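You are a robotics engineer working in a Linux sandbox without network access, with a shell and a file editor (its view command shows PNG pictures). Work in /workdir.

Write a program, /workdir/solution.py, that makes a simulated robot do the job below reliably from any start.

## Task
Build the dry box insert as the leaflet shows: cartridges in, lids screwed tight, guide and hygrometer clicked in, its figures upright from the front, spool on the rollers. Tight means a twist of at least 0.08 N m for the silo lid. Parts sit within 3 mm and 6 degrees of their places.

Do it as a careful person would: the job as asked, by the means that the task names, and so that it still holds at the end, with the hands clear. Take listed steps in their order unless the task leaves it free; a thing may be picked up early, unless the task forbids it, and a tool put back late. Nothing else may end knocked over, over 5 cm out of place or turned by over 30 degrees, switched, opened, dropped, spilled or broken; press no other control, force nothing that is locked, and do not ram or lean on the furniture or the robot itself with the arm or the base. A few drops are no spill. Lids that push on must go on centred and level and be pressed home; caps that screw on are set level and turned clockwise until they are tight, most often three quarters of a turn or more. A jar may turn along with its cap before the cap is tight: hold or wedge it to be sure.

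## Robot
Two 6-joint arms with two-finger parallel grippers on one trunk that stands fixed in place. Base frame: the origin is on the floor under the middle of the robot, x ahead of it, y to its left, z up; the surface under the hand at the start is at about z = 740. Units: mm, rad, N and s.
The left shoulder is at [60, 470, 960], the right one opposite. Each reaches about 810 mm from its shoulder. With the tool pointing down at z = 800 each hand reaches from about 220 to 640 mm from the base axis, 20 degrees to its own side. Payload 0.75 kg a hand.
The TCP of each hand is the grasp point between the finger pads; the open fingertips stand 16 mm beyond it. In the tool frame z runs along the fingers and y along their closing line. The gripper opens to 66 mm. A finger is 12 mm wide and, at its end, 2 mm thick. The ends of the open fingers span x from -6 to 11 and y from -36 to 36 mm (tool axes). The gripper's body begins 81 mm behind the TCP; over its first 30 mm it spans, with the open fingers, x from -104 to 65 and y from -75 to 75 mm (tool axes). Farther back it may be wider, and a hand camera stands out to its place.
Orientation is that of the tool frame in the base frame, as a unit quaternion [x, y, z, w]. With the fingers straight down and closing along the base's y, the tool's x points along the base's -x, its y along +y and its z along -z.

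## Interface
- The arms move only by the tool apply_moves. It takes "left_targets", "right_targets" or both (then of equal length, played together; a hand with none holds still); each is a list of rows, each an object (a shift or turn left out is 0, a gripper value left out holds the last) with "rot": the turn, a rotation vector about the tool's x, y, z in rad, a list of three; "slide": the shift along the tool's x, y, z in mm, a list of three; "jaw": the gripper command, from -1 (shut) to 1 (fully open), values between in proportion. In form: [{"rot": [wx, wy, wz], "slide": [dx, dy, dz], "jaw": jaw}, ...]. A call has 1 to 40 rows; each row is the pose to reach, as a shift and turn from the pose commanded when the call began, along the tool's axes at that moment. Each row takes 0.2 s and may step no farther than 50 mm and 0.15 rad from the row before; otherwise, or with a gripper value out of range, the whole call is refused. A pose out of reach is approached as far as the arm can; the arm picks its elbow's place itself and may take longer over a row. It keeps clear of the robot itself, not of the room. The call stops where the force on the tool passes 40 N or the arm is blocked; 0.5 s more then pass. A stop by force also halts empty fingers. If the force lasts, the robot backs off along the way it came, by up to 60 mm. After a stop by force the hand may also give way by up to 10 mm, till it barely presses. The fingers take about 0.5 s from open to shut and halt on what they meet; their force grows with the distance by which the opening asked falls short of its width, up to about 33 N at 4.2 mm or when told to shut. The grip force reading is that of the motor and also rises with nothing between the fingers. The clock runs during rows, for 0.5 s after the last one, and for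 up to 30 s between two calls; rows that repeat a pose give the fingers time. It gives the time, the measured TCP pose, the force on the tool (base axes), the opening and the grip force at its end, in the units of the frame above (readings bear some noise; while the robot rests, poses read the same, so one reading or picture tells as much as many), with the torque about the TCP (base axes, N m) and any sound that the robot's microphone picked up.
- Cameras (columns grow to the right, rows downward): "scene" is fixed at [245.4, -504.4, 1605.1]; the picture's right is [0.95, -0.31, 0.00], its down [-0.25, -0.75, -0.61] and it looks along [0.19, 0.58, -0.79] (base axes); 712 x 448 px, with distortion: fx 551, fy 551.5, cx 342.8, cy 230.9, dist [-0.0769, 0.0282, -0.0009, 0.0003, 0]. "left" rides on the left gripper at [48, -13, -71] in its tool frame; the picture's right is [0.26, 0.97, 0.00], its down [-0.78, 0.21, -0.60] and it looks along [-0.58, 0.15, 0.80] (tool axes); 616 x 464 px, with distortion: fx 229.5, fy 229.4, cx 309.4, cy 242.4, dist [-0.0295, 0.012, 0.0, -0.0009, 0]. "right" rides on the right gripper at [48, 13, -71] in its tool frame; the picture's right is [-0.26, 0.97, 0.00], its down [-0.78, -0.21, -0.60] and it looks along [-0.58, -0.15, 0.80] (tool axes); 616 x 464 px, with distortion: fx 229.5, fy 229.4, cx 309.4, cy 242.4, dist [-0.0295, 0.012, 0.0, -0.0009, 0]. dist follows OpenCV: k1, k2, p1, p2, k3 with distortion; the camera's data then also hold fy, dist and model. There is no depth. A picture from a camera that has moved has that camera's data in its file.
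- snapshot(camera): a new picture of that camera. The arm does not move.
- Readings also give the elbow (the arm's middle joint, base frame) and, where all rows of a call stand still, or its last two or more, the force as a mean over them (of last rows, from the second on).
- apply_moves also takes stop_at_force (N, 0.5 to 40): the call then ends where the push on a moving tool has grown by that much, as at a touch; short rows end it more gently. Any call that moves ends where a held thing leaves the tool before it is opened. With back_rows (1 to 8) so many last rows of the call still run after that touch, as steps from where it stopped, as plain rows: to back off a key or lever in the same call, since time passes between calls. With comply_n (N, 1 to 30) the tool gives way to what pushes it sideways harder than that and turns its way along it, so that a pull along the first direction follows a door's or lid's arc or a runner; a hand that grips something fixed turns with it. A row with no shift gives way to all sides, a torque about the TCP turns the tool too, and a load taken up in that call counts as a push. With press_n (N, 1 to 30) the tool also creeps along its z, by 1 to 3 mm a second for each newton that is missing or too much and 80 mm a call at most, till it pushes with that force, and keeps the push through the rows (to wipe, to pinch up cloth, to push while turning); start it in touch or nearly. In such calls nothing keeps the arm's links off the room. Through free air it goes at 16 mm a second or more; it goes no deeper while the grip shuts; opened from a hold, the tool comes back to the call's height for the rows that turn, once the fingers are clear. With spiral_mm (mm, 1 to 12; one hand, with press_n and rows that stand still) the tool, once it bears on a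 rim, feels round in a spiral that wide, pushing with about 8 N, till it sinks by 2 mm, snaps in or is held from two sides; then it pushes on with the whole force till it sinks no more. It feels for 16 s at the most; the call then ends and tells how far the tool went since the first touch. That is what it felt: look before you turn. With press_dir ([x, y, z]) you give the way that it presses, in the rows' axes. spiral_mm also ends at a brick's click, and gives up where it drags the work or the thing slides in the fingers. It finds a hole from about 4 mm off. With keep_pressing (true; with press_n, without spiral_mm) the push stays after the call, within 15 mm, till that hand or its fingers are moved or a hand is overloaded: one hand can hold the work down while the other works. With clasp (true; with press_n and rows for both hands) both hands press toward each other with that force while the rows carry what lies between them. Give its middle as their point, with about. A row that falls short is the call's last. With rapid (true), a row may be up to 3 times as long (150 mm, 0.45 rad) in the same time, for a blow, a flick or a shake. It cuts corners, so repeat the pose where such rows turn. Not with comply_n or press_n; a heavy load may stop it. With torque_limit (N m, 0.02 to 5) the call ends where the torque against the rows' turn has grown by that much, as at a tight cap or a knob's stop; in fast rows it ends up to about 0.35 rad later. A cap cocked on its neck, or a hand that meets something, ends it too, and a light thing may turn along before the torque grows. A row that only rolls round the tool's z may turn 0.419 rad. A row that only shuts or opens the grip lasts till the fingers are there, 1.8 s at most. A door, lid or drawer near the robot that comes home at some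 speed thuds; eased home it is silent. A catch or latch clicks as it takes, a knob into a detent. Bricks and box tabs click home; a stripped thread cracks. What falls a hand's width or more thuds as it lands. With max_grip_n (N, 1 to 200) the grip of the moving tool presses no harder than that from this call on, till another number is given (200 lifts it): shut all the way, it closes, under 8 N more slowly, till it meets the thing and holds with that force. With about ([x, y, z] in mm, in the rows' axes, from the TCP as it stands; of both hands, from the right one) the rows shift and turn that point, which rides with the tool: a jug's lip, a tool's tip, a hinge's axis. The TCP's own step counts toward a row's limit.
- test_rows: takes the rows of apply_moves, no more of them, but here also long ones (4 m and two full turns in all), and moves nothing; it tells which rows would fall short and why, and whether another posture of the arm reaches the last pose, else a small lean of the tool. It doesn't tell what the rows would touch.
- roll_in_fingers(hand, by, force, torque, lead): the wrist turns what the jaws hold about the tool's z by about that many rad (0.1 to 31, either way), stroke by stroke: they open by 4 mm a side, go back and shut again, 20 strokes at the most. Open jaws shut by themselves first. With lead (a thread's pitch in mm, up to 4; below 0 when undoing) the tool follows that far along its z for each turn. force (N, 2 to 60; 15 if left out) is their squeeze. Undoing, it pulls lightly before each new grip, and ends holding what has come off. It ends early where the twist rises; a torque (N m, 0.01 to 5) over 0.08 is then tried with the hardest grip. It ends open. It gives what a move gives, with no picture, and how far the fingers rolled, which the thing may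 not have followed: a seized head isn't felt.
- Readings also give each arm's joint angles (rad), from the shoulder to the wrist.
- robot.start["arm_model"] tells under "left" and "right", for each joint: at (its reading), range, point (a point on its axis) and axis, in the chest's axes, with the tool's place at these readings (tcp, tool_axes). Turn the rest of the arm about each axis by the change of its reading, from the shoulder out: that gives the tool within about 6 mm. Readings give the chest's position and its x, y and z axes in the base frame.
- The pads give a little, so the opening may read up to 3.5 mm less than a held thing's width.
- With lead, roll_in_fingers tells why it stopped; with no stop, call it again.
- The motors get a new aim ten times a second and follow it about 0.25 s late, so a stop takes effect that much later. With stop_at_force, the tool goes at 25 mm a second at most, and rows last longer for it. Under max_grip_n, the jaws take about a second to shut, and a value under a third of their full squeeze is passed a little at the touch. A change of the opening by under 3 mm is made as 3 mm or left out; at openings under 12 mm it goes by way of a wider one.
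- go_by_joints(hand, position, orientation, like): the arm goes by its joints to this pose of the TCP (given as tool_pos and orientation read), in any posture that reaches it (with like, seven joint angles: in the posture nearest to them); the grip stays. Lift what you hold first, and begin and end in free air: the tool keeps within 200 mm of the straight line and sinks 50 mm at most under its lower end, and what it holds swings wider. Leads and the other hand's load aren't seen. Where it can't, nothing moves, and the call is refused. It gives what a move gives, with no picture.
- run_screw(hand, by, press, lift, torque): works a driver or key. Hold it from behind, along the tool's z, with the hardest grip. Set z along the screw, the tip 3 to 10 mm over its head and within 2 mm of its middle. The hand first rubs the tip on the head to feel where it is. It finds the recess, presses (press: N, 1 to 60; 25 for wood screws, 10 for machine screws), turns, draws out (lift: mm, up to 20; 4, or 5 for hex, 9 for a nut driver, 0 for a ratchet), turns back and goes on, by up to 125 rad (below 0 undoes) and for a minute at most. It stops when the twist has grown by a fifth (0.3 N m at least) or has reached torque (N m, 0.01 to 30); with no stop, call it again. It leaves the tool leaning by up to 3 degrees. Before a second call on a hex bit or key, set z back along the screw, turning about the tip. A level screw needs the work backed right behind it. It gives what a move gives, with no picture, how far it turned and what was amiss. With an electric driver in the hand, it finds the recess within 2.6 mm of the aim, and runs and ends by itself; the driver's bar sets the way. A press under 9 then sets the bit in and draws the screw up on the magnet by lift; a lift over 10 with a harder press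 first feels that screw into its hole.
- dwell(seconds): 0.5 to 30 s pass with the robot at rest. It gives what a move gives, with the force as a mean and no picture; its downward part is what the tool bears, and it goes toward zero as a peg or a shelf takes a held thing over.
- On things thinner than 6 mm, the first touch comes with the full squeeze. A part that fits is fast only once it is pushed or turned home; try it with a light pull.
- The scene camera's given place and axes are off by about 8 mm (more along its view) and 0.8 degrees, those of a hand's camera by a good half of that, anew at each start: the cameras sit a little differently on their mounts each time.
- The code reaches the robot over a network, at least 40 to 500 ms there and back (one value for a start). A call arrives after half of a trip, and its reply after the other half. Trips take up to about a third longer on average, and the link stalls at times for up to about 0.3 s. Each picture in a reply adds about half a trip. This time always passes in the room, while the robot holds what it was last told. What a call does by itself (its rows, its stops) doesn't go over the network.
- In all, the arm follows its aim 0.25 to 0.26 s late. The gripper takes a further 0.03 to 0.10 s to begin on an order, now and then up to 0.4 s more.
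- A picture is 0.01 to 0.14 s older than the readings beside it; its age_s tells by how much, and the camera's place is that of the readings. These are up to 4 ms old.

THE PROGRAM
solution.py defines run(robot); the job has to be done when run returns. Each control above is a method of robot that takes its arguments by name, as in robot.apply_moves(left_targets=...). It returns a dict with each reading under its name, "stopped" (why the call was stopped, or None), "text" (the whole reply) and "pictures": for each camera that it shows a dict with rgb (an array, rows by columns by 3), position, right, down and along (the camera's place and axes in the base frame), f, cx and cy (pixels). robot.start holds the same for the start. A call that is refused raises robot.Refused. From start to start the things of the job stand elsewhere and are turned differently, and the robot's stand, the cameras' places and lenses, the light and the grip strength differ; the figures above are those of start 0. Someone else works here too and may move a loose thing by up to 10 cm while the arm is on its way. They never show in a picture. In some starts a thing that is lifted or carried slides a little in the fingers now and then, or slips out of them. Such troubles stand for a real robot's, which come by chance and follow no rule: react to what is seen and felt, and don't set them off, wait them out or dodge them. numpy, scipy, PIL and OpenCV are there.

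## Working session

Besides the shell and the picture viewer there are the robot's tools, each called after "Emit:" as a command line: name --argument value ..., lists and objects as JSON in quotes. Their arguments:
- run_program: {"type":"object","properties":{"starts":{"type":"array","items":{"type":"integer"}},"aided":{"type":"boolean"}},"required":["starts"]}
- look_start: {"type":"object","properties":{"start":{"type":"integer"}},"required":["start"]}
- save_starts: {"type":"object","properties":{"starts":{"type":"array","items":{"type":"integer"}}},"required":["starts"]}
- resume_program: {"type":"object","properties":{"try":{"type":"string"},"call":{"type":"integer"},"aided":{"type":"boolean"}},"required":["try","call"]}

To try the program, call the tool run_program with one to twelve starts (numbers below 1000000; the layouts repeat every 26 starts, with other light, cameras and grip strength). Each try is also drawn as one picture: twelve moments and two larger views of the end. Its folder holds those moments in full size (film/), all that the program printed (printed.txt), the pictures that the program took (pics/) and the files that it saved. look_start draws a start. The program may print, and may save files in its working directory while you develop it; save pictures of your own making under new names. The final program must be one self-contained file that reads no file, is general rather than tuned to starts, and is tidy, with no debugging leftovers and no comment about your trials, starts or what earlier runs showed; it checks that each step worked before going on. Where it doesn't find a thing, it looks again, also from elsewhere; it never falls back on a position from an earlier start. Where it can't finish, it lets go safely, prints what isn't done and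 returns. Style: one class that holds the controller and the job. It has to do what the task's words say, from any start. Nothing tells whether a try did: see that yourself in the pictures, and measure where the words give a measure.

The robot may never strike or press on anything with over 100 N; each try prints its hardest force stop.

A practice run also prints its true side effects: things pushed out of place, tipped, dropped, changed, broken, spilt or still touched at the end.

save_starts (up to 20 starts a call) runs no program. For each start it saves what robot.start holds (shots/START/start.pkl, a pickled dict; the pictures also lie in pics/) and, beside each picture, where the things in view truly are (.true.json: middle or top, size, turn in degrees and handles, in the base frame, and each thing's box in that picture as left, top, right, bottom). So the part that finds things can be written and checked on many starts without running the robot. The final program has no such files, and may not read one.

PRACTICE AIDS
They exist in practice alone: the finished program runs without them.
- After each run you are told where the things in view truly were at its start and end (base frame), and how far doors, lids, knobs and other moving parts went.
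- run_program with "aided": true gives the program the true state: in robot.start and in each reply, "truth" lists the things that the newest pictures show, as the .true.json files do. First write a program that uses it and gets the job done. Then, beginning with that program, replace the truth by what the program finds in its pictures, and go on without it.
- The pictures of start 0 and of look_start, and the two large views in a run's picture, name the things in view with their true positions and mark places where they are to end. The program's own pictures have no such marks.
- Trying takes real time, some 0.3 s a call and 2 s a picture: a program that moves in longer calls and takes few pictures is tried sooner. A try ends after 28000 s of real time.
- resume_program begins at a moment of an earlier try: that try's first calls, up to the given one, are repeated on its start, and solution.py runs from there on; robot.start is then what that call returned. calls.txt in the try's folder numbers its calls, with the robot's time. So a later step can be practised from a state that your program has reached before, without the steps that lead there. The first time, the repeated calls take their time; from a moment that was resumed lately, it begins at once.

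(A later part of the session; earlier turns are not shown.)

```bash
cd /workdir && sed -n 1,480p solution.py
```

```text
"""Builds the dry box insert in the leaflet's order: rollers, cartridges, lids, hygrometer, guide, spool.

The hands' cameras find the parts by their colours and place them by fitting edge models. Each picture of
the chassis also teaches a Kalman filter how far the arms are from where they read. The chassis is slid to
where both arms reach its seats; then each part is taken, put in, made fast and checked by sight.
Lengths are in mm, angles in rad unless said otherwise, and poses are 4 x 4 matrices in the base frame.
"""
from types import SimpleNamespace

import cv2
import numpy as np
from scipy.sparse import coo_matrix
from scipy.sparse.csgraph import dijkstra
from scipy.spatial import ConvexHull
from scipy.spatial.transform import Rotation

EX, EY, EZ = np.eye(3)


# ---------------------------------------------------------------- poses

def unit(v):
    v = np.asarray(v, float)
    return v / np.maximum(np.linalg.norm(v, axis=-1, keepdims=True), 1e-12)


def rot(vector):
    return cv2.Rodrigues(np.asarray(vector, float))[0]


def rot_vector(matrix):
    return Rotation.from_matrix(matrix).as_rotvec()


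def pose(position=(0, 0, 0), axes=None):
    m = np.eye(4)
    m[:3, 3] = position
    if axes is not None:
        m[:3, :3] = axes
    return m


def flat(x, y, z, yaw=0.0):
    return pose((x, y, z), rot(EZ * yaw))


def inverse(m):
    return pose(-m[:3, :3].T @ m[:3, 3], m[:3, :3].T)


def carry(m, points):
    return np.asarray(points, float) @ m[:3, :3].T + m[:3, 3]


def nudge(step):
    """The pose of a small step: a shift (mm) and a rotation vector."""
    return pose(step[:3], rot(step[3:]))


def gap(a, b):
    """The step from pose a to pose b, in a's axes."""
    d = inverse(a) @ b
    return np.r_[d[:3, 3], rot_vector(d[:3, :3])]


def apart(a, b):
    """One figure for how far two poses are apart: about a mm for each mm or degree."""
    return np.linalg.norm(gap(a, b) * (1, 1, 1, 60, 60, 60))


def beside(a, b):
    """How far two poses are apart, seen from above."""
    return np.linalg.norm((a - b)[:2, 3])


def pivot(point, turn):
    """The pose of a turn, given as a rotation vector, about a point."""
    return pose(point, rot(turn)) @ pose(-np.asarray(point))


def wrap(angle):
    return (angle + np.pi) % (2 * np.pi) - np.pi


def heading(v):
    return float(np.arctan2(v[1], v[0]))


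def level(yaw):
    return np.array([np.cos(yaw), np.sin(yaw), 0.0])


def between(a, b):
    """The smallest rotation that turns direction a into direction b."""
    axis = np.cross(a, b)
    return rot(unit(axis) * np.arctan2(np.linalg.norm(axis), np.dot(a, b)))


# ---------------------------------------------------------------- shapes
# A shape is a dict. Its "edges" are rows of: a point, the normals of the two faces that meet there,
# and two colour weights. The first weight is high on the part where the edge is an outline, the
# second is high on the first face where both faces show. "tubes" and "blocks" are its solids.

NONE = np.zeros(3)
LIGHT = np.ones(3) / 3
BLUISH = np.array([-0.7, 0.0, 0.7])
GREY = np.array([-0.6, 0.0, 1.0])
PALE = np.array([0.0, 0.0, 1.0])
ORANGE = np.array([1.0, -1.0, -0.1])
BLUE = np.array([-0.8, -0.2, 1.0])
PURPLE = np.array([0.4, -1.0, 0.6])
GREEN = np.array([-1.0, 1.1, -0.1])


def edge_rows(points, first, second, outline, crease):
    points = np.asarray(points, float)
    return np.hstack([np.broadcast_to(np.asarray(v, float), points.shape)
                      for v in (points, first, second, outline, crease)])


def line(a, b, count, first, second, outline=NONE, crease=NONE):
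    along = (np.arange(count)[:, None] + 0.5) / count
    return edge_rows(np.add(a, along * np.subtract(b, a)), first, second, outline, crease)


def arc(centre, radius, count, up=1, out=1, outline=NONE, crease=NONE, span=(0, 360)):
    angle = np.radians(span[0] + (span[1] - span[0]) * (np.arange(count) + 0.5) / count)
    radial = np.c_[np.cos(angle), np.sin(angle), np.zeros(count)]
    return edge_rows(np.add(centre, radius * radial), EZ * up, radial * out, outline, crease)


def oblong(x0, x1, y0, y1, z, counts, out=1, outline=NONE, crease=NONE):
    sides = (((x0, y0), (x1, y0), -EY), ((x1, y0), (x1, y1), EX),
             ((x1, y1), (x0, y1), EY), ((x0, y1), (x0, y0), -EX))
    return np.vstack([line((*a, z), (*b, z), counts[k % 2], EZ, normal * out, outline, crease)
                      for k, (a, b, normal) in enumerate(sides)])


def turned(rows, place):
    axes = place[:3, :3].T
    return np.hstack([carry(place, rows[:, :3]), rows[:, 3:6] @ axes, rows[:, 6:9] @ axes, rows[:, 9:]])


def block(xs, ys, zs):
    return np.array([(x, y, z) for x in xs for y in ys for z in zs], float)


def shape(edges, tubes=(), blocks=(), sides=()):
    """tubes: (x, y, bore radius, radius, bottom, top), along z; blocks: corners of convex solids;
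    sides: (x, y, radius, bottom, top, count, weight) of cylinders whose outline is to be used."""
    hulls = [np.unique(ConvexHull(b).equations.round(6), axis=0) for b in blocks]
    most = max([len(h) for h in hulls], default=1)
    planes = np.array([np.resize(h, (most, 4)) for h in hulls]).reshape(-1, most, 4)
    return {"edges": np.vstack(edges), "tubes": np.array(tubes, float).reshape(-1, 6),
            "blocks": list(blocks), "planes": planes, "sides": sides}


def edges_from(form, eye):
    """The shape's edge rows, with the outlines of its cylinders as seen from the eye."""
    rows = [form["edges"]]
    for x, y, radius, z0, z1, count, weight in form["sides"]:
        to_eye = eye[:2] - (x, y)
        spread = np.arccos(min(radius / max(np.linalg.norm(to_eye), 1e-6), 1.0))
        for side in (-1, 1):
            out = level(heading(to_eye) + side * spread)
            foot = np.array([x, y, 0.0]) + radius * out
            facing = side * np.cross(out, EZ)
            rows.append(line(foot + z0 * EZ, foot + z1 * EZ, count, facing, out, weight, weight))
    return np.vstack(rows)


def distance_to(form, points):
    """How far each point is, at least, from the shape's solids."""
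    gaps = [np.full(len(points), np.inf)]
    if len(form["planes"]):
        gaps.append((np.einsum("nk,bpk->nbp", points, form["planes"][..., :3]) + form["planes"][..., 3]).max(2).min(1))
    for x, y, _, radius, z0, z1 in form["tubes"]:
        gaps.append(np.max([np.hypot(*(points[:, :2] - (x, y)).T) - radius, z0 - points[:, 2], points[:, 2] - z1], 0))
    return np.min(gaps, 0)


def hidden(form, eye, points, swell=-0.3):
    """Which points lie behind the shape's solids (grown by swell), seen from the eye."""
    way = points - eye
    out = np.zeros(len(points), bool)
    with np.errstate(divide="ignore", invalid="ignore"):
        if len(form["planes"]):
            normals = form["planes"][..., :3]
            start = normals @ eye + form["planes"][..., 3] - swell
            rate = np.einsum("nk,bpk->nbp", way, normals)
            at = -start / np.where(np.abs(rate) < 1e-9, 1e-9, rate)
            enter = np.where(rate < -1e-9, at, 0).max(2)
            leave = np.where(rate < -1e-9, 1, at).min(2)
            out |= (np.maximum(enter, 0) < np.minimum(leave, 1)).any(1)
        for x, y, bore, radius, z0, z1 in form["tubes"]:
            ends = (np.array([[z0 - swell], [z1 + swell]]) - eye[2]) / way[:, 2]
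            off = eye[:2] - (x, y)
            a, b = (way[:, :2] ** 2).sum(1), way[:, :2] @ off
            root = np.sqrt(b * b - a * (off @ off - (radius + swell) ** 2))
            enter = np.maximum(np.maximum(ends.min(0), 0), (-b - root) / a)
            leave = np.minimum(np.minimum(ends.max(0), 1), (-b + root) / a)
            widest = np.maximum(*[a * t * t + 2 * b * t + off @ off for t in (enter, leave)])
            out |= (enter < leave) & (widest > max(bore - swell, 0) ** 2 * (bore > 0))
    return out


# ---------------------------------------------------------------- pictures

def project(view, points):
    """Pixels of points given in the camera's axes."""
    z = np.maximum(points[..., 2], 1e-3)
    x, y = points[..., 0] / z, points[..., 1] / z
    k1, k2, p1, p2, k3 = view["dist"]
    r = np.minimum(x * x + y * y, 3.5)
    gain = 1 + r * (k1 + r * (k2 + r * k3))
    return np.stack([view["f"] * (x * gain + 2 * p1 * x * y + p2 * (r + 2 * x * x)) + view["cx"],
                     view["fy"] * (y * gain + p1 * (r + 2 * y * y) + 2 * p2 * x * y) + view["cy"]], -1)


def sight(view, pixels):
    """Directions, in the camera's axes, in which pixels look."""
    matrix = np.array([[view["f"], 0, view["cx"]], [0, view["fy"], view["cy"]], [0, 0, 1.0]])
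    plain = cv2.undistortPoints(np.asarray(pixels, float).reshape(-1, 1, 2), matrix, view["dist"])
    return np.c_[plain.reshape(-1, 2), np.ones(len(plain))]


def sample(image, pixels):
    grid = pixels.astype(np.float32).reshape(len(pixels), -1, 2)
    values = cv2.remap(image, grid[..., 0], grid[..., 1], cv2.INTER_LINEAR, borderMode=cv2.BORDER_REPLICATE)
    return values.reshape(pixels.shape[:-1] + image.shape[2:])


def make_view(picture):
    axes = np.array([picture["right"], picture["down"], picture["along"]], float).T
    left, _, right = np.linalg.svd(axes)
    view = {key: float(picture[key]) for key in ("f", "fy", "cx", "cy")}
    view.update(dist=np.array(picture["dist"], float), given=pose(picture["position"], left @ right), cover=[],
                image=cv2.GaussianBlur(np.asarray(picture["rgb"], np.float32), (0, 0), 0.6))
    return view


def shown_edges(view, form, place, cover=(), border=3):
    """The edges of a shape at a place (camera's axes) that show: their row numbers, points,
    directions along them and toward their high side, and colour weights."""
    eye = inverse(place)[:3, 3]
    rows = edges_from(form, eye)
    points, first, second = rows[:, :3], rows[:, 3:6], rows[:, 6:9]
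    look = unit(eye - points)
    face1, face2 = (first * look).sum(1), (second * look).sum(1)
    weights = np.where(((face1 > 0) & (face2 > 0))[:, None], rows[:, 12:], rows[:, 9:12])
    high = np.where((face1 > 0)[:, None], -second, -first)
    seen = carry(place, points)
    pixels = project(view, seen)
    size = view["image"].shape[1::-1]
    keep = (np.maximum(face1, face2) > 0.06) & weights.any(1) & (seen[:, 2] > 10)
    keep &= (pixels > border).all(1) & (pixels < np.subtract(size, border + 1)).all(1)
    index = np.flatnonzero(keep)
    index = index[~hidden(form, eye, points[index])]
    for other, other_place, swell in [*view["cover"], *cover]:
        back = inverse(other_place)
        index = index[~hidden(other, back[:3, 3], carry(back, seen[index]), swell)]
    return index, points[index], np.cross(first, second)[index], high[index], weights[index]


def edge_normals(view, place, points, along, high):
    pixels = project(view, carry(place, points))
    tangent = unit(project(view, carry(place, points + 0.1 * along)) - pixels)
    normal = np.c_[-tangent[:, 1], tangent[:, 0]]
    side = ((project(view, carry(place, points + 0.1 * high)) - pixels) * normal).sum(1)
    return pixels, normal * np.where(side < 0, -1, 1)[:, None]


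def seek_edges(view, pixels, normal, weights, reach):
    """For each edge point, the offset along its normal of the likeliest step in colour, and its height."""
    offsets = np.arange(-reach - 1.5, reach + 1.6, 0.5)
    tangent = np.c_[-normal[:, 1], normal[:, 0]]
    grid = (pixels[:, None, None] + offsets[:, None, None] * normal[:, None, None]
            + np.array([-1.0, 0.0, 1.0])[:, None] * tangent[:, None, None])
    profile = np.einsum("nosc,nc->no", sample(view["image"], grid), weights) / 3
    slope = (profile[:, 4:] + profile[:, 3:-1] - profile[:, 1:-3] - profile[:, :-4]) / 3
    offsets = offsets[2:-2]
    middle = slope[:, 1:-1]
    peaks = np.where((middle >= slope[:, :-2]) & (middle > slope[:, 2:]), np.maximum(middle, 0), 0)
    best = (np.sqrt(peaks) * np.exp(-0.5 * (offsets[1:-1] / reach) ** 2)).argmax(1)
    row = np.arange(len(best))
    before, top, after = slope[row, best], slope[row, best + 1], slope[row, best + 2]
    shift = np.clip(0.5 * (before - after) / np.minimum(before - 2 * top + after, -1e-6), -1, 1)
    return offsets[best + 1] + 0.5 * shift, peaks[row, best]


def pixel_rates(view, place, points, normal):
    """How far each edge point moves along its normal for a small step of the shape, in its own axes."""
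    seen = carry(place, points)
    slant = np.c_[normal, -(normal * seen[:, :2]).sum(1) / seen[:, 2]] * (view["f"] / seen[:, 2:])
    slant = slant @ place[:3, :3]
    return np.c_[slant, np.cross(points, slant)]


def fit_shape(view, form, start, doubt, cover=(), reaches=(8, 6, 4, 3, 2, 2), prior=None):
    """Draws a shape onto the picture's edges. doubt holds the deviations (mm, rad; in the shape's axes)
    of the prior place, or their covariance. Gives a dict: place, the share and count of the shown
    edge points that were met, and the information that they hold on a step of the shape."""
    doubt = np.asarray(doubt, float)
    stiffness = np.linalg.inv(doubt) if doubt.ndim == 2 else np.diag(1 / doubt ** 2)
    prior = start if prior is None else prior
    place = start
    for reach in reaches:
        _, points, along, high, weights = shown_edges(view, form, place, cover)
        if len(points) < 8:
            return {"place": start, "share": 0.0, "count": 0, "shown": len(points), "info": np.zeros((6, 6))}
        pixels, normal = edge_normals(view, place, points, along, high)
        offset, height = seek_edges(view, pixels, normal, weights, reach)
        found = pixels + offset[:, None] * normal
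        trust = np.clip((height - 1.0) / 5.0, 0, 1)
        for scale in (0.5 * reach, 0.3 * reach, 0.2 * reach):
            miss = ((found - project(view, carry(place, points))) * normal).sum(1)
            weight = trust / (1 + (miss / max(scale, 0.6)) ** 2) ** 2
            rates = pixel_rates(view, place, points, normal)
            info = rates.T @ (rates * weight[:, None])
            place = place @ nudge(np.linalg.solve(info + stiffness,
                                                  rates.T @ (weight * miss) + stiffness @ gap(place, prior)))
    met = (np.abs(miss) < 1.0) & (height > 2.0)
    return {"place": place, "share": float(met.mean()), "count": int(met.sum()), "shown": len(met), "info": info}


def slide_shape(view, form, place, reach, cover=()):
    """Coarse search: turns the place about the camera to where, within reach pixels, the edges agree best."""
    _, points, along, high, weights = shown_edges(view, form, place, cover)
    if len(points) < 8:
        return place, 0.0
    pick = slice(None, None, max(1, len(points) // 200))
    pixels, normal = edge_normals(view, place, points[pick], along[pick], high[pick])
    if "soft" not in view:
        view["soft"] = cv2.GaussianBlur(view["image"], (0, 0), 1.2)
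    steps = np.arange(-reach, reach + 1, 2.0)
    shifts = np.stack(np.meshgrid(steps, steps), -1).reshape(-1, 2)
    at = pixels[:, None] + shifts
    rise = sample(view["soft"], at + 1.5 * normal[:, None]) - sample(view["soft"], at - 1.5 * normal[:, None])
    score = np.tanh(np.einsum("nsc,nc->ns", rise, weights[pick]) / 15).mean(0)
    best = (score - 0.03 * (shifts ** 2).sum(1) / reach ** 2).argmax()
    a, b = unit(sight(view, [pixels.mean(0), pixels.mean(0) + shifts[best]]))
    return pose(axes=between(a, b)) @ place, float(score[best])


def share_shown(view, form, place, cover=()):
    """How much of a shape's edges is neither covered nor beyond the picture's border."""
    whole = len(shown_edges(dict(view, cover=[]), form, place, border=-1e6)[0])
    return len(shown_edges(view, form, place, cover)[0]) / max(whole, 1)


# ---------------------------------------------------------------- the parts, in mm
# The chassis has its origin on the table between the silos, the guide's socket toward -x and its
# front toward -y. Round parts have their axis along z.

SILO_X, SILO_TOP, PLATE_TOP = 99.0, 43.8, 4.0
LEAD = 3.0 / (2 * np.pi)
RING_Y, RING_TOP, DISPLAY = -68.0, 12.0, 20.0
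SOCKET_X, SOCKET_TOP = -146.0, 17.0
POCKET_X, POCKET_TOP = 40.0, 27.1
REST_X = -58.0
# The corners of a finger in the tool's axes, with y counted from its gripping face, and the point that grips.
FINGER = np.array([(-0.94, -0.58, 16), (8.44, -0.48, 16), (8.44, 1.63, 16), (-21, 4.89, -40), (15.95, 16.37, -20),
                   (19, 3, -20), (-27, 7, -60), (-20, 45, -60), (30, 7, -50), (27, 45, -45), (21, 22, -22)])
PAD, LID_PAD, ROLLER_PAD = np.array([[3.0, 0.0, 8.0], [0.9, 0.0, 8.0], [3.0, 0.0, 5.0]])


def chassis_shape():
    edges, tubes = [], []
    blocks = [block((-157, 120), (-42, 42), (0, PLATE_TOP)), block((-28, 28), (-94, 0), (0, PLATE_TOP))]
    straights = [((-149, 41.9), (112, 41.9), EY, 70), ((-149, -41.9), (-58, -41.9), -EY, 26),
                 ((58, -41.9), (112, -41.9), -EY, 16), ((-160, -31), (-160, 31), -EX, 20),
                 ((123, -31), (123, 31), EX, 20), ((-28, -48), (-28, -87), -EX, 12),
                 ((28, -48), (28, -87), EX, 12), ((-19, -96), (19, -96), -EY, 12)]
    corners = [(112.2, 31.1, 10.8, 0), (-149.2, 31.1, 10.8, 90), (-149.2, -31.1, 10.8, 180),
               (112.2, -31.1, 10.8, 270), (-19.3, -87.3, 8.7, 180), (19.3, -87.3, 8.7, 270)]
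    for z, up, outline, crease in ((4.3, 1, BLUISH, LIGHT), (0, -1, -LIGHT, NONE)):
        edges += [line((*a, z), (*b, z), n, EZ * up, out, outline, crease) for a, b, out, n in straights]
        edges += [arc((x, y, z), r, 5, up, 1, outline, crease, (a, a + 90)) for x, y, r, a in corners]
    for side in (-1, 1):
        rim = (side * SILO_X, 0, SILO_TOP)
        edges += [arc(rim, 15.35, 48, 1, -1, LIGHT, LIGHT), arc(rim, 18.5, 48, 1, 1, PALE, LIGHT)]
        tubes.append((side * SILO_X, 0, 15.35, 19.5, 0, SILO_TOP))
        for end in (-1, 1):
            walls = [((-16, 16), (38.9, 41), (12, 1)), ((-16, -13.7), (29.2, 38.9), (1, 3)),
                     ((13.7, 16), (29.2, 38.9), (1, 3))]
            for xs, ys, counts in walls:
                xs, ys = np.add(xs, side * POCKET_X), sorted(np.multiply(ys, end))
                edges.append(oblong(*xs, *ys, POCKET_TOP, counts, 1, LIGHT, LIGHT))
                blocks.append(block(xs, ys, (0, POCKET_TOP)))
        blocks += [block((SOCKET_X + side * 6.3, SOCKET_X + side * 9.4), (-13.4, 13.4), (0, 15.4)),
                   block((SOCKET_X - 9.4, SOCKET_X + 9.4), (side * 10.3, side * 13.4), (0, 15.4))]
    edges += [arc((0, RING_Y, RING_TOP), 22.24, 60, 1, -1, LIGHT, LIGHT),
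              arc((0, RING_Y, RING_TOP), 24.44, 60, 1, 1, LIGHT, LIGHT),
              oblong(SOCKET_X - 9.4, SOCKET_X + 9.4, -13.4, 13.4, SOCKET_TOP, (7, 10), 1, LIGHT, LIGHT),
              oblong(SOCKET_X - 6.3, SOCKET_X + 6.3, -10.3, 10.3, 15.4, (6, 9), -1, LIGHT, LIGHT)]
    tubes.append((0, RING_Y, 22.2, 24.4, 0, RING_TOP))
    return shape(edges, tubes, blocks)


def cartridge_shape():
    return shape([arc((0, 0, 54), 14.8, 48, 1, 1, GREY), arc((0, 0, 50), 14.6, 48, -1, 1, -ORANGE),
                  arc((0, 0, 4.5), 14.3, 48, -1, 1, ORANGE)],
                 [(0, 0, 0, 13.8, 0, 50), (0, 0, 0, 14.7, 50, 54)], sides=[(0, 0, 14.55, 6, 44, 14, ORANGE)])


def lid_shape():
    return shape([arc((0, 0, 27.2), 22.55, 72, 1, 1, BLUE, LIGHT / 2), arc((0, 0, 1), 22.8, 72, -1, 1, BLUE)],
                 [(0, 0, 0, 22.4, 1, 27.2)], sides=[(0, 0, 23.1, 2, 25, 12, BLUE)])


def hygrometer_shape():
    return shape([arc((0, 0, 19.6), 19.5, 60, 1, 1, -LIGHT), arc((0, 0, 0.7), 20.1, 60, -1, 1, -LIGHT),
                  oblong(-15.1, 15.1, -9.15, 9.15, DISPLAY, (20, 12), 1, LIGHT, LIGHT)],
                 [(0, 0, 0, 19.8, 0, 19)], sides=[(0, 0, 20.15, 1, 19, 10, -LIGHT)])


def roller_shape():
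    edges, tubes, sides = [], [(0, 0, 0, 11, -35.8, 35.8)], [(0, 0, 11.15, -24.5, 24.5, 24, PALE)]
    for end in (-1, 1):
        edges += [arc((0, 0, end * 27.9), 15.1, 48, end, 1, PALE), arc((0, 0, end * 25.5), 15.1, 48, -end, 1, PALE),
                  arc((0, 0, end * 36), 8.1, 24, end, 1, -LIGHT, -LIGHT),
                  arc((0, 0, end * 36), 10.8, 36, end, 1, LIGHT)]
        flange = sorted((end * 25.5, end * 27.9))
        tubes.append((0, 0, 0, 15.1, *flange))
        sides.append((0, 0, 15.1, *flange, 2, PALE))
    return shape(edges, tubes, sides=sides)


def spool_shape():
    edges, tubes = [], [(0, 0, 26, 59.3, -22.15, 22.15)]
    for end in (-1, 1):
        edges += [arc((0, 0, end * 22.15), 70.1, 120, end, 1, -LIGHT),
                  arc((0, 0, end * 19.2), 70.1, 120, -end, 1, -LIGHT),
                  arc((0, 0, end * 22.3), 47.6, 72, end, 1, LIGHT, LIGHT),
                  arc((0, 0, end * 22.3), 33.75, 60, end, -1, LIGHT, LIGHT),
                  arc((0, 0, end * 18.7), 60.3, 90, end, 1, PURPLE, PURPLE)]
        tubes.append((0, 0, 26, 70.1, *sorted((end * 19.2, end * 22.15))))
    return shape(edges, tubes, sides=[(0, 0, 60.3, -19.2, 19.2, 12, PURPLE)])


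def guide_shape(foot=22.0):
    """The guide, as it shows from this height up."""
    edges, corners = [], [block((-5.94, 5.94), (-9.75, 9.75), (0,))]
    for side in (-1, 1):
        face = pose((side * 5.94, 0, 72.25), [[0, 0, side], [side, 0, 0], [0, 1, 0]])
        edges += [turned(arc((0, 0, 0), 9.75, 16, 1, 1, GREEN, NONE, (0, 180)), face),
                  turned(arc((0, -0.5, 0.6), 5, 18, 1, 1, ORANGE / 2, ORANGE / 2), face)]
        edges += [line((side * 5.94, y * 9.75, foot), (side * 5.94, y * 9.75, 72.25), int(36 - foot / 2),
                       side * EX, y * EY, GREEN) for y in (-1, 1)]
        if not foot:
            edges += [line((side * 5.94, -9.75, 0), (side * 5.94, 9.75, 0), 20, side * EX, -EZ, GREEN),
                      line((-5.94, side * 9.75, 0), (5.94, side * 9.75, 0), 12, side * EY, -EZ, GREEN)]
    for angle in np.radians(np.arange(0, 181, 20)):
        before, out, after = (rot(EX * (angle + step)) @ EY for step in (-0.175, 0, 0.175))
        ends = [72.25 * EZ + 9.75 * out + x * EX for x in (-5.94, 5.94)]
        edges.append(line(*ends, 6, before, after, GREEN))
        corners.append(ends)
    return shape(edges, blocks=[np.vstack(corners)])


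def rest_shape():
    """The holder in which the rollers and the guide are handed out, with the guide toward -x."""
    top = oblong(-80, 80, -40, 40, 4, (40, 20), 1, -LIGHT)
    cradles = [block((x - 16, x + 16), (side * 29, side * 36), (0, 21)) for x in (-5, 50) for side in (-1, 1)]
    return shape([top, turned(top, pose(4 * EZ, rot(np.pi * EX)))],
                 blocks=[block((REST_X - 10, REST_X + 10), (-14, 14), (0, 16)), *cradles])


def fingers_shape(opening):
    """Both fingers, in the tool's axes."""
    edges, blocks = [], []
    for side in (-1, 1):
        p = (FINGER + (0, opening / 2, 0)) * (1, side, 1)
        for a, b, count, faces in ((p[0], p[3], 40, (-side * EY, -EX)), (p[0], p[1], 8, (-side * EY, EZ)),
                                   (p[2], 0.2 * p[2] + 0.8 * p[4], 32, (EX, side * EY + EZ))):
            along = unit(b - a)
            edges.append(line(a, b, count, *[unit(n - along * (along @ n)) for n in faces], -LIGHT, -LIGHT))
        blocks.append(p)
    return shape(edges), shape([np.zeros((0, 15))], blocks=blocks)
```

```bash
cd /workdir && sed -n 481,960p solution.py
```

```text
def hand_points(opening):
    """Points on the outside of the gripper, in the tool's axes."""
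    slices = [(16, -1, 8.5, 2), (4, -5, 12, 7), (-8, -9, 15, 12), (-20, -13, 20, 20), (-33, -18, 24, 33),
              (-45, -22, 28, 43), (-62, -27, 30, 43)]
    finger = np.vstack([block((x0, (x0 + x1) / 2, x1), (0, y / 2, y), (z,)) for z, x0, x1, y in slices])
    finger = finger + (0, opening / 2, 0)
    return np.vstack([finger, finger * (1, -1, 1), block((-30, 0, 30), np.linspace(-75, 75, 7), (-81, -111)),
                      block(np.linspace(-104, 65, 8), (-35, 0, 35), (-81, -115, -150)),
                      block((-35, 0, 35), (-35, 0, 35), (-190, -230))])


SHAPES = {"chassis": chassis_shape, "roller": roller_shape, "cartridge": cartridge_shape, "lid": lid_shape,
          "hygrometer": hygrometer_shape, "guide": guide_shape, "whole guide": lambda: guide_shape(0.0),
          "spool": spool_shape, "rest": rest_shape}


# ---------------------------------------------------------------- the arms

TABLE = 740.0
HANDS = ("left", "right")
JOINTS = [0, 1, 3, 4, 5, 6]
DOWN = np.diag([-1.0, 1.0, -1.0])
# Weight and friction make a joint rest off its aim: reading minus aim after moving up (first row) or down.
# The shoulder's figures hold with the wrist 500 mm out, and grow in proportion.
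LAG = np.array([[-2.6, 6.0, 1.5, -3.0, -3.8, -3.0], [4.0, 35.0, 13.0, 3.0, 2.5, 4.0]]) / 1000
STIFFNESS = np.array([270.0, 270, 250, 120, 145, 100])
REACH = 592.0
JOINT_MARGINS = np.array([0.1, 0.015, 0.1, 1.0, 0.12, 0.2])
# What the readings don't tell of an arm: offsets of its joints, a shift of its base, a step at its tool.
ARM_DOUBT = np.array([0.02, 0.012, 0.012, 0.06, 0.02, 0.04, 1.5, 1.5, 3, 0.8, 0.8, 0.8, 0.004, 0.004, 0.004])


def pointing(yaw, pitch=0.0, lean=0.0):
    """Tool axes with the fingers down and the camera looking toward yaw; then the fingers are
    tipped that way by pitch, and to the left of it by lean."""
    return rot(EZ * yaw) @ rot(-EY * pitch) @ rot(EX * lean) @ DOWN


def make_arm(model, chest):
    left, _, right = np.linalg.svd(np.array(model["tool_axes"], float).T)
    return SimpleNamespace(at=np.array(model["at"])[JOINTS], limits=np.array(model["range"])[JOINTS].T,
                           points=carry(chest, np.array(model["point"])[JOINTS]),
                           axes=unit(np.array(model["axis"])[JOINTS]) @ chest[:3, :3].T,
                           tool=chest @ pose(model["tcp"], left @ right))


def forward(arm, joints):
    """The tool's pose at these joint angles, and how it moves (shift, turn) with each of them."""
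    turn, shift, points, axes = np.eye(3), np.zeros(3), [], []
    for point, axis, angle in zip(arm.points, arm.axes, joints - arm.at):
        points.append(turn @ point + shift)
        axes.append(turn @ axis)
        turn = turn @ rot(axis * angle)
        shift = points[-1] - turn @ point
    tool = pose(shift, turn) @ arm.tool
    return tool, np.hstack([np.cross(axes, tool[:3, 3] - points), axes]).T


def angle_about(axis, a, b):
    return np.arctan2(np.linalg.det([axis, a, b]), a @ b - (a @ axis) * (b @ axis))


def wrist_reach(arm, tool):
    """From the shoulder to the wrist, with the tool at this pose."""
    return tool[..., :3, 3] - np.linalg.norm(arm.tool[:3, 3] - arm.points[4]) * tool[..., :3, 2] - arm.points[1]


def backward(arm, tool):
    """Joint angles that bring the tool to a pose, or as near as the arm's length allows,
    with the elbow up and the wrist bent down, or up if the fingers are near level."""
    upper, fore = arm.points[2] - arm.points[1], arm.points[4] - arm.points[2]
    a, b = np.linalg.norm(upper), np.linalg.norm(fore)
    reach = wrist_reach(arm, tool)
    bend = np.arccos(np.clip((reach @ reach - a * a - b * b) / (2 * a * b), -1, 0.98))
    turns = [angle_about(arm.axes[0], upper + fore, reach), 0, bend - angle_about(arm.axes[2], upper, fore)]
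    swung = rot(arm.axes[0] * turns[0])
    turns[1] = angle_about(arm.axes[1], upper + rot(arm.axes[2] * turns[2]) @ fore, swung.T @ reach)
    rest = (swung @ rot(arm.axes[1] * turns[1]) @ rot(arm.axes[2] * turns[2])).T @ tool[:3, :3] @ arm.tool[:3, :3].T
    twist_axis, pitch_axis, roll_axis = arm.axes[3:]
    pitch = np.arccos(np.clip(unit(fore) @ rest @ arm.tool[:3, 2], -1, 1))
    tip = (pitch if tool[2, 2] < -0.3 else -pitch) - angle_about(pitch_axis, fore, arm.tool[:3, 2])
    tipped = rot(pitch_axis * tip)
    twist = angle_about(twist_axis, tipped @ roll_axis, rest @ roll_axis)
    roll = angle_about(roll_axis, pitch_axis, (rot(twist_axis * twist) @ tipped).T @ rest @ pitch_axis)
    return wrap(arm.at + (*turns, twist, tip, roll))


def lag_scale(arm, tool):
    out = np.linalg.norm((wrist_reach(arm, tool) + 50 * tool[:3, 2])[:2])
    return np.array([1, out / 500, 1, 1, 1, 1])


def true_tool(arm, joints, errors):
    return pose(errors[6:9]) @ forward(arm, joints + errors[:6])[0] @ nudge(errors[9:])


def joints_for(arm, tool, errors):
    plain = pose(-errors[6:9]) @ tool @ inverse(nudge(errors[9:]))
    return backward(arm, plain @ inverse(forward(arm, backward(arm, plain))[0]) @ plain) - errors[:6]


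# ---------------------------------------------------------------- where the chassis can stand

def plate_gaps(u, v):
    """How far points, given in the chassis' axes, lie outside its plate."""
    gaps = []
    for middle_u, middle_v, half_u, half_v in ((-18.5, 0, 141.5, 42), (0, -48, 28, 48)):
        du, dv = np.abs(u - middle_u) - half_u, np.abs(v - middle_v) - half_v
        gaps.append(np.hypot(np.maximum(du, 0), np.maximum(dv, 0)) + np.minimum(np.maximum(du, dv), 0))
    return np.minimum(*gaps)


def chassis_gaps(stands, discs):
    """For rows of x, y and yaw: how far the chassis' plate keeps from discs (x, y, radius) and
    from the ends of the room that it has on the table."""
    x, y, yaw = stands.T
    cos, sin = np.cos(yaw), np.sin(yaw)
    corners = np.array([x + u * cos - v * sin
                        for u, v in ((-158, -40), (-158, 40), (121, -40), (121, 40), (-26, -94), (26, -94))])
    gaps = [corners.min(0) - 195, 720 - corners.max(0)]
    for cx, cy, radius in discs:
        gaps.append(plate_gaps((cx - x) * cos + (cy - y) * sin, (cy - y) * cos - (cx - x) * sin) - radius)
    return np.min(gaps, 0)


def stand_poses(stands):
    places = np.tile(np.eye(4), (len(stands), 1, 1))
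    places[:, :3, :3] = Rotation.from_rotvec(stands[:, 2:] * EZ).as_matrix()
    places[:, :3, 3] = np.c_[stands[:, :2], np.full(len(stands), TABLE)]
    return places


def spare_reach(arm, tools):
    """How much of the arm's length is left at these tool poses; low down, the shoulder's range makes it less.
    The wrist has to keep off the robot's stand, and the fingers must not point back at the shoulder."""
    reach = wrist_reach(arm, tools)
    wrist = reach + arm.points[1]
    outward = (unit(reach[..., :2]) * tools[..., :2, 2]).sum(-1)
    return np.min([np.minimum(REACH, 630 + 0.7 * reach[..., 2]) - np.linalg.norm(reach, axis=-1),
                   np.maximum(wrist[..., 0] - 290, wrist[..., 2] - 910), 200 * (outward + 0.12)], 0)


def cheapest_way(start, toll, price):
    """The way of the chassis over a grid of x, y and yaw to the stand with the least price plus
    cost of getting there. toll and price are functions of rows of stands."""
    steps = np.array([15.0, 15.0, np.radians(10)])
    lows, highs = np.minimum((230, -300), start[:2]), np.maximum((640, 260), start[:2])
    before, after = (np.ceil(np.abs(end - start[:2]) / steps[:2]).astype(int) for end in (lows, highs))
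    size = (*(before + after + 1), 36)
    cells = np.indices(size).reshape(3, -1).T
    stands = start + (cells - (*before, 0)) * steps
    tolls, links = toll(stands), []
    for move in np.indices((3, 3, 3)).reshape(3, -1).T[14:] - 1:
        other = cells + move
        inside = np.flatnonzero(((other >= 0) & (other < size))[:, :2].all(1))
        other = np.ravel_multi_index(other[inside].T, size, mode="wrap")
        links.append((np.linalg.norm(move * (15, 15, 20)) * (tolls[inside] + tolls[other]) / 2, inside, other))
    lengths, inside, other = (np.concatenate(part) for part in zip(*links))
    costs, came_from = dijkstra(coo_matrix((lengths, (inside, other)), (len(cells),) * 2), directed=False,
                                indices=np.ravel_multi_index((*before, 0), size), return_predecessors=True)
    way = [int(np.argmin(costs + 200 * (costs > 0) + price(stands)))]
    while came_from[way[-1]] >= 0:
        way.append(came_from[way[-1]])
    way = stands[way[::-1]]
    way[:, 2] = np.unwrap(way[:, 2])
    way[1:-1] = (way[:-2] + 2 * way[1:-1] + way[2:]) / 4
    return way


# ---------------------------------------------------------------- what goes where
# For each kind of part, in the leaflet's order: the hand that fits it, its seats in the chassis, the heights
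# above a seat at which it first meets the chassis and at which it rests until it is made fast, its width in
# the grip, how far the fingers open for it, its radius on the table, its weight (N), how it stands on the
# table, how much higher in its holder, how many turns of it are worth trying in a picture, and how far its
# height and tilt may differ.

AXLE = np.array([[0.0, 1, 0], [0, 0, 1], [1, 0, 0]])
KINDS = {
    "roller": SimpleNamespace(hand="left", seats=[pose((x, 0, 22), AXLE) for x in (POCKET_X, -POCKET_X)],
                              mouth=16, unfast=0, width=21, wide=34, radius=38, weight=0.3,
                              stance=pose((0, 0, 15), AXLE), perch=4.5, turns=12, play=(2.0, 0.05)),
    "cartridge": SimpleNamespace(hand="right", seats=[pose((x, 0, 5)) for x in (-SILO_X, SILO_X)],
                                 mouth=40, unfast=3, width=28.7, wide=52, radius=15, weight=0.3,
                                 stance=pose(), perch=0, turns=1, play=(1.5, 0.006)),
    "lid": SimpleNamespace(hand="right", seats=[pose((x, 0, 36)) for x in (-SILO_X, SILO_X)],
                           mouth=22, unfast=4.5, width=46.5, wide=66, radius=24, weight=0.2,
                           stance=pose(), perch=0, turns=1, play=(1.5, 0.006)),
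    "hygrometer": SimpleNamespace(hand="right", seats=[pose((0, RING_Y, 5))],
                                  mouth=8, unfast=1, width=40, wide=62, radius=21, weight=0.2,
                                  stance=pose(), perch=0, turns=6, play=(1.5, 0.006)),
    "guide": SimpleNamespace(hand="left", seats=[pose((SOCKET_X, 0, 5))],
                             mouth=12, unfast=3, width=19.5, wide=40, radius=12, weight=0.2,
                             stance=pose(), perch=4, turns=9, play=(1.5, 0.01)),
    "spool": SimpleNamespace(hand="left", seats=[pose((0, 0, 92), AXLE)],
                             mouth=8, unfast=0, width=42, wide=66, radius=72, weight=2.8,
                             stance=pose((0, 0, 70), AXLE), perch=5, turns=12, play=(2.0, 0.01)),
}
TIGHT, STROKE, HUB = 0.08, 5.2, 46.0
ALL_ROUND = np.radians(np.arange(0, 360, 15))
GRIP_HEIGHTS = {"cartridge": 46.0, "lid": 18.0, "hygrometer": 18.0, "guide": 58.0}
# The ways in which the tall parts lie on the table once they have toppled.
TOPPLED = {"cartridge": [pose((0, -27, 14.7), AXLE)],
           "guide": [pose((0, -41, 7), AXLE), pose((0, -41, 9.75), AXLE) @ flat(0, 0, 0, np.pi / 2)]}


def standing(kind, place):
    """The pose of a part that stands on the table or in its holder, with the x, y and yaw of this place."""
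    yaw = heading(place[:3, 2]) - np.pi / 2 if kind in ("roller", "spool") else heading(place[:3, 0])
    return flat(*place[:2, 3], TABLE + KINDS[kind].perch, yaw) @ KINDS[kind].stance


def leaning(place):
    """The sine of the angle by which a part's axis is off the vertical or the level, whichever is nearer."""
    return min(abs(place[2, 2]), np.hypot(*place[:2, 2]))


def toppled(kind, place):
    return kind in TOPPLED and abs(place[2, 2]) < 0.8


def twins(kind, place):
    """The places that look the same as this one: a cartridge is alike at both ends."""
    return [place, place @ pose((0, 0, 54), rot(np.pi * EX))] if kind == "cartridge" else [place]


def doubt_at(place, shift, height, tilt, turn):
    """The covariance of a step of a part, in its own axes, from deviations in the base's axes."""
    axes = np.kron(np.eye(2), place[:3, :3])
    return axes.T @ np.diag([shift, shift, height, tilt, tilt, turn]) ** 2 @ axes


def align(kind, place, goal):
    """Of the poses in which a part is as good as at its goal, the one that is turned the least from place."""
    axis = goal[:3, 2]
    if kind == "hygrometer":
        return goal
    if kind == "guide":
        return goal if place[:3, 0] @ goal[:3, 0] > 0 else goal @ flat(0, 0, 0, np.pi)
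    if kind in ("roller", "spool") and place[:3, 2] @ axis < 0:
        axis = -axis
    return pose(goal[:3, 3], between(place[:3, 2], axis) @ place[:3, :3])


def grasps_from_above(point, yaws, pitches=(0, 10, 20, 30, 40), leans=(0,), pad=PAD):
    return [(pose(point, pointing(yaw, pitch, lean)) @ pose(-pad), 12 * pitch + 3 * (pitch > 0) + 10 * abs(lean))
            for yaw in yaws for pitch in np.radians(pitches) for lean in np.radians(leans)]


def grasps(kind, place):
    """Tool poses that grip a part at this place, each with a cost."""
    centre, both_ways = place[:3, 3], np.array([0, np.pi])
    if kind == "spool":
        return [(pose(centre + HUB * EZ - 4 * level(yaw), pointing(yaw + skew, np.pi / 2) @ rot(EZ * roll))
                 @ pose((-PAD[0], 0, 0)), 60 * abs(skew)) for yaw in heading(place[:3, 2]) + both_ways
                for skew in np.radians([0, -8, 8, -16, 16]) for roll in (-np.pi / 2, np.pi / 2)]
    if kind == "roller":
        return [(tool, cost + 0.2 * abs(shift)) for shift in (0, -11, 11) for tool, cost in grasps_from_above(
            carry(place, shift * EZ), heading(place[:3, 2]) + both_ways, (0, 15), (0, -10, 10, -20, 20), ROLLER_PAD)]
    if toppled(kind, place):
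        # Gripped aslant from its top end, it comes upright as the hand tips the other way.
        return [grasp for one in twins(kind, place) for grasp in grasps_from_above(
            carry(one, EZ * GRIP_HEIGHTS[kind]) + 4 * EZ * (kind == "guide"), [heading(one[:3, 2])],
            np.degrees(np.arcsin(one[2, 2])) - (20, 30, 40))]
    point = carry(place, EZ * GRIP_HEIGHTS[kind])
    if kind == "guide":
        return grasps_from_above(point, heading(place[:3, 0]) + both_ways, (0, -10, 10, 20, 30))
    return grasps_from_above(point, ALL_ROUND, (0, 10, 20, 30, 40, 45, 50), pad=LID_PAD if kind == "lid" else PAD)


def squared(kind, held):
    """How a part lies in the tool's axes once the fingers have shut on it and set it straight between them."""
    held = min(twins(kind, held), key=lambda one: one[2, 2])
    (x, y, z), axis = held[:3, 3], held[:3, 2]
    return pose((x, np.sign(y) * HUB * (kind == "spool"), z), between(axis, unit(axis * (1, 0, 1))) @ held[:3, :3])


def grip_width(kind, held):
    """How wide a part is between the fingers; a toppled guide may be held by its flat faces."""
    return 11.9 if kind == "guide" and abs(held[1, 0]) > 0.7 else KINDS[kind].width


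def slipped(arm):
    return arm.load is not None and arm.opening < grip_width(arm.load.kind, arm.held) - 8


def landings(kind, held, goal):
    """Tool poses that bring a part, held like this, to its goal."""
    places = [tool @ held for tool, _ in grasps(kind, goal)]
    aligned = [align(kind, place, goal) for place in places]
    misfits = [apart(a, b) for a, b in zip(places, aligned)]
    return [place @ inverse(held) for place, misfit in zip(aligned, misfits) if misfit < min(misfits) + 4]


# ---------------------------------------------------------------- colours
# Each kind's range of brightness, of red over green and of blue over green, as logarithms relative
# to the table's own; and the height and the size of the patch that shows it.

PAINTS = {
    "chassis": ((-1.2, -0.25, 0.11), (0.1, 0.1, 0.36), 6, None),
    "roller": ((-0.35, -0.25, 0.09), (1.0, 0.1, 0.36), 22, 9),
    "cartridge": ((-1.6, 0.2, -3.0), (0.2, 1.5, -0.3), 25, 9),
    "lid": ((-1.5, -1.5, 0.5), (0.2, -0.2, 2.0), 18, 12),
    "hygrometer": ((-9.0, -0.3, -0.3), (-1.0, 0.3, 0.3), 12, 13),
    "guide": ((-2.3, -3.0, -0.7), (0.0, -0.4, 0.05), 48, 9),
    "spool": ((-9.0, -0.2, -0.3), (-0.6, 1.0, 2.0), 75, 40),
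}
LOOKOUTS = ((400, 250), (570, 250), (480, 70), (480, 430), (300, 100), (660, 80), (270, 300))
CELL = 4.0
CELLS = np.moveaxis(np.mgrid[180:790:CELL, -620:620:CELL], 0, -1)


def from_above(view, camera, height):
    """The logarithm of the picture on the cells of a level plane, and which cells show."""
    points = carry(inverse(camera), np.dstack([CELLS, np.full(CELLS.shape[:2], TABLE + height)]))
    pixels = project(view, points)
    shows = (pixels > 0).all(-1) & (pixels < view["image"].shape[1::-1]).all(-1) & (points[..., 2] > 10)
    for form, place, _ in view["cover"]:
        back = inverse(place)
        shows[shows] = ~hidden(form, back[:3, 3], carry(back, points[shows]), 3.0)
    return np.log(sample(view["image"], pixels) + 8), shows


def paint_map(view, camera, kind):
    """On the cells: 1 where the kind's colour shows, -1 where another does, 0 where nothing shows."""
    low, high, height, _ = PAINTS[kind]
    colour, shows = from_above(view, camera, height)
    if shows.any():
        colour = colour - np.median(colour[shows], 0)
    tint = np.dstack([colour.mean(-1), colour[..., 0] - colour[..., 1], colour[..., 2] - colour[..., 1]])
    return (shows * np.where(((tint > low) & (tint < high)).all(-1), 1, -1)).astype(np.float32)


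def patches(view, camera, kind):
    """The middles of the largest patches of a kind's colour."""
    paint, size = np.maximum(paint_map(view, camera, kind), 0), PAINTS[kind][3] / CELL
    dense = cv2.GaussianBlur(paint, (0, 0), size) - cv2.GaussianBlur(paint, (0, 0), 3 * size)
    peaks = (dense > 0.15) & (dense >= cv2.dilate(dense, np.ones((9, 9))))
    labels, middles = cv2.connectedComponents((dense > 0.1).astype(np.uint8))[1], []
    for peak in np.argwhere(peaks)[np.argsort(-dense[peaks])[:10]]:
        cells, middle = CELLS[labels == labels[tuple(peak)]], CELLS[tuple(peak)]
        for _ in range(3):
            middle = cells[np.linalg.norm(cells - middle, axis=1) < 1.3 * max(KINDS[kind].radius, 20)].mean(0)
        near = np.linalg.norm(camera[:3, 3] - (*middle, TABLE)) < 490
        if near and all(np.hypot(*(middle - one)) > 8 for one in middles):
            middles.append(middle)
    return middles


def chassis_guesses(view, camera):
    """The places at which the chassis' plate covers the most of its colour, the likeliest first."""
    paint = paint_map(view, camera, "chassis")
    around = np.mgrid[-200:201:CELL, -200:201:CELL].reshape(2, -1).T
    found = []
    for yaw in np.radians(np.arange(0, 360, 6)):
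        edge = plate_gaps(*(around @ rot(EZ * yaw)[:2, :2]).T)
        stencil = ((edge < 0) - 0.7 * (edge > 10) * (edge < 30)).astype(np.float32).reshape(101, 101)
        score = cv2.filter2D(paint, -1, stencil, borderType=cv2.BORDER_CONSTANT)
        found.append((score.max(), *CELLS.reshape(-1, 2)[score.argmax()], yaw))
    found = np.array(found)
    peaks = found[(found[:, 0] >= np.roll(found[:, 0], 1)) & (found[:, 0] > np.roll(found[:, 0], -1))]
    return [flat(x, y, TABLE, yaw) for _, x, y, yaw in peaks[np.argsort(-peaks[:, 0])[:3]]]


def figures_up(view, place):
    """The hygrometer's place, turned so that the large figures of its display lie toward its y."""
    band = np.array([(x, y, DISPLAY) for x in (-11, -9.5, -8, -6.5, 6.5, 8, 9.5, 11) for y in (3, 4, 5, 6)])
    upper, lower = (sample(view["image"], project(view, carry(place, band * (1, side, 1)))).mean() for side in (1, -1))
    return place if upper < lower else place @ flat(0, 0, 0, np.pi)


# ---------------------------------------------------------------- the controller and the job

class Builder:
    def __init__(self, robot):
        self.robot, start = robot, robot.start
        # Where the chassis was last stood, the present step's part, and whether that has taken hold of the chassis.
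        self.stood, self.part, self.joined = None, None, False
        chest = pose(start["chest position"], np.array(start["chest axes"]).T)
        self.arms = {hand: make_arm(start["arm_model"][hand], chest) for hand in HANDS}
        self.note(start)
        for number, (hand, arm) in enumerate(self.arms.items()):
            arm.aim, arm.lag, arm.way, arm.strain = arm.joints.copy(), LAG.copy(), np.zeros(6), np.zeros(6)
            arm.lost, arm.load, arm.held, arm.weight, arm.jaw = True, None, None, 0.0, 1.0
            arm.slot = slice(15 * number, 15 * number + 15)
            arm.mount = inverse(forward(arm, arm.joints)[0]) @ make_view(start["pictures"][hand])["given"]
            arm.looked = arm.joints.copy()
        # One Kalman filter holds the errors of both arms and the chassis' x, y and yaw.
        self.state = np.zeros(33)
        self.spread = np.diag(np.r_[ARM_DOUBT, ARM_DOUBT, 1, 1, 1] ** 2)
        self.forms = {kind: make() for kind, make in SHAPES.items()}
        self.body = SimpleNamespace(kind="chassis", place=np.eye(4), state="seated", seat=np.eye(4))
        self.things, self.holders = [self.body], []
        self.steps, self.setbacks = [(kind, seat) for kind, spec in KINDS.items() for seat in spec.seats], 0

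    # ------------------------------------------------------------ moving

    def note(self, reply):
        self.reply = reply
        self.joined = self.joined or "snap" in (reply.get("heard") or "")
        for hand, arm in self.arms.items():
            joints = np.array(reply[hand + "_joint angles"])[JOINTS]
            tool, rates = forward(arm, joints)
            miss = reply[hand + "_tool_pos"] - tool[:3, 3]
            arm.joints = joints + rates[:3].T @ np.linalg.solve(rates[:3] @ rates[:3].T + 1e4 * np.eye(3), miss)
            arm.opening = reply[hand + "_opening"]

    def tool(self, hand):
        arm = self.arms[hand]
        return true_tool(arm, arm.joints, self.state[arm.slot])

    def joints(self, hand, tool):
        arm = self.arms[hand]
        return joints_for(arm, tool, self.state[arm.slot])

    def send(self, hand, aims, **options):
        """Gives the joints these aims, one a row. Tells why the robot stopped, if it did."""
        arm = self.arms[hand]
        poses = [forward(arm, arm.aim)[0]]
        for aim in aims:
            step = gap(poses[-1], forward(arm, aim)[0])
            count = int(max(np.linalg.norm(step[:3]) / 48, np.linalg.norm(step[3:]) / 0.14)) + 1
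            poses += [poses[-1] @ nudge(step * k / count) for k in range(1, count + 1)]
        for first in range(0, len(poses) - 1, 40):
            steps = [gap(poses[first], one) for one in poses[first + 1:first + 41]]
            rows = [{"slide": step[:3].tolist(), "rot": step[3:].tolist(), "jaw": arm.jaw} for step in steps]
            self.note(self.robot.apply_moves(**{hand + "_targets": rows}, **options))
            if self.reply["stopped"]:
                break
        arm.aim = aims[-1]
        if self.reply["stopped"] or "press_n" in options or "out of reach" in self.reply["text"]:
            self.lose_aim(hand)
        if arm.jaw == -1 and slipped(arm):
            raise RuntimeError(f"the {arm.load.kind} has slipped out of the fingers")
        return self.reply["stopped"]

    def lose_aim(self, hand):
        """The robot has shifted the commanded pose by itself: the next free move will tell where to."""
        arm = self.arms[hand]
        arm.aim, arm.strain, arm.lost = arm.joints.copy(), np.zeros(6), True

    @staticmethod
    def lag(arm, tool):
        return (arm.lag.mean(0) + arm.way * (arm.lag[0] - arm.lag[1]) / 2) * lag_scale(arm, tool)

    def follow(self, hand, tools, push=0.0, free=True, **options):
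        """Leads the tool through these poses, aiming ahead of each joint by its friction and its load.
        A downward push (N) is built up on the way."""
        arm = self.arms[hand]
        path = [self.joints(hand, tool) for tool in tools]
        before, at, aim, aims = arm.joints, arm.joints, arm.aim - arm.strain, []
        strain = forward(arm, path[-1])[1][2] * (arm.weight - push) / 1000 / STIFFNESS
        for tool, joints, share in zip(tools, path, np.linspace(0, 1, len(path) + 1)[1:]):
            going = np.abs(joints - at) > 0.0007
            arm.way = np.where(going, np.sign(joints - at), arm.way)
            at = np.where(going, joints, at)
            aim = np.where(going, joints - self.lag(arm, tool), aim)
            aims.append(aim + share * strain + (1 - share) * arm.strain)
        arm.strain = strain
        stopped = self.send(hand, aims + aims[-1:], **options)
        if free and not push and not stopped:
            surprise = (arm.joints - arm.aim + strain - self.lag(arm, tools[-1])) * (np.abs(at - before) > 0.004)
            if arm.lost:
                arm.aim = arm.aim + surprise
            else:
                arm.lag += np.clip(surprise, -0.01, 0.01) * np.where(arm.way == np.array([[1], [-1]]), 0.15, 0.05)
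        return stopped

    def route(self, hand, target, corners=(), speed=1.0):
        """Tool poses along straight lines through the corners to a pose, easing in and out. The tool
        turns about the vertical in the sense that its roll joint allows."""
        arm = self.arms[hand]
        start = self.tool(hand)
        change = self.joints(hand, target) - arm.joints
        spin = sum(forward(arm, arm.joints + share * change)[1][5] @ change for share in (0.1, 0.3, 0.5, 0.7, 0.9)) / 5
        turn = target[:3, :3] @ start[:3, :3].T
        yaw = spin + wrap(np.arctan2(turn[1, 0] - turn[0, 1], turn[0, 0] + turn[1, 1]) - spin)
        tilt = rot_vector(rot(-EZ * yaw) @ turn)
        points = np.array([start[:3, 3], *corners, target[:3, 3]])
        marks = np.r_[0, np.cumsum(np.linalg.norm(np.diff(points, axis=0), axis=1) + 1e-6)]
```

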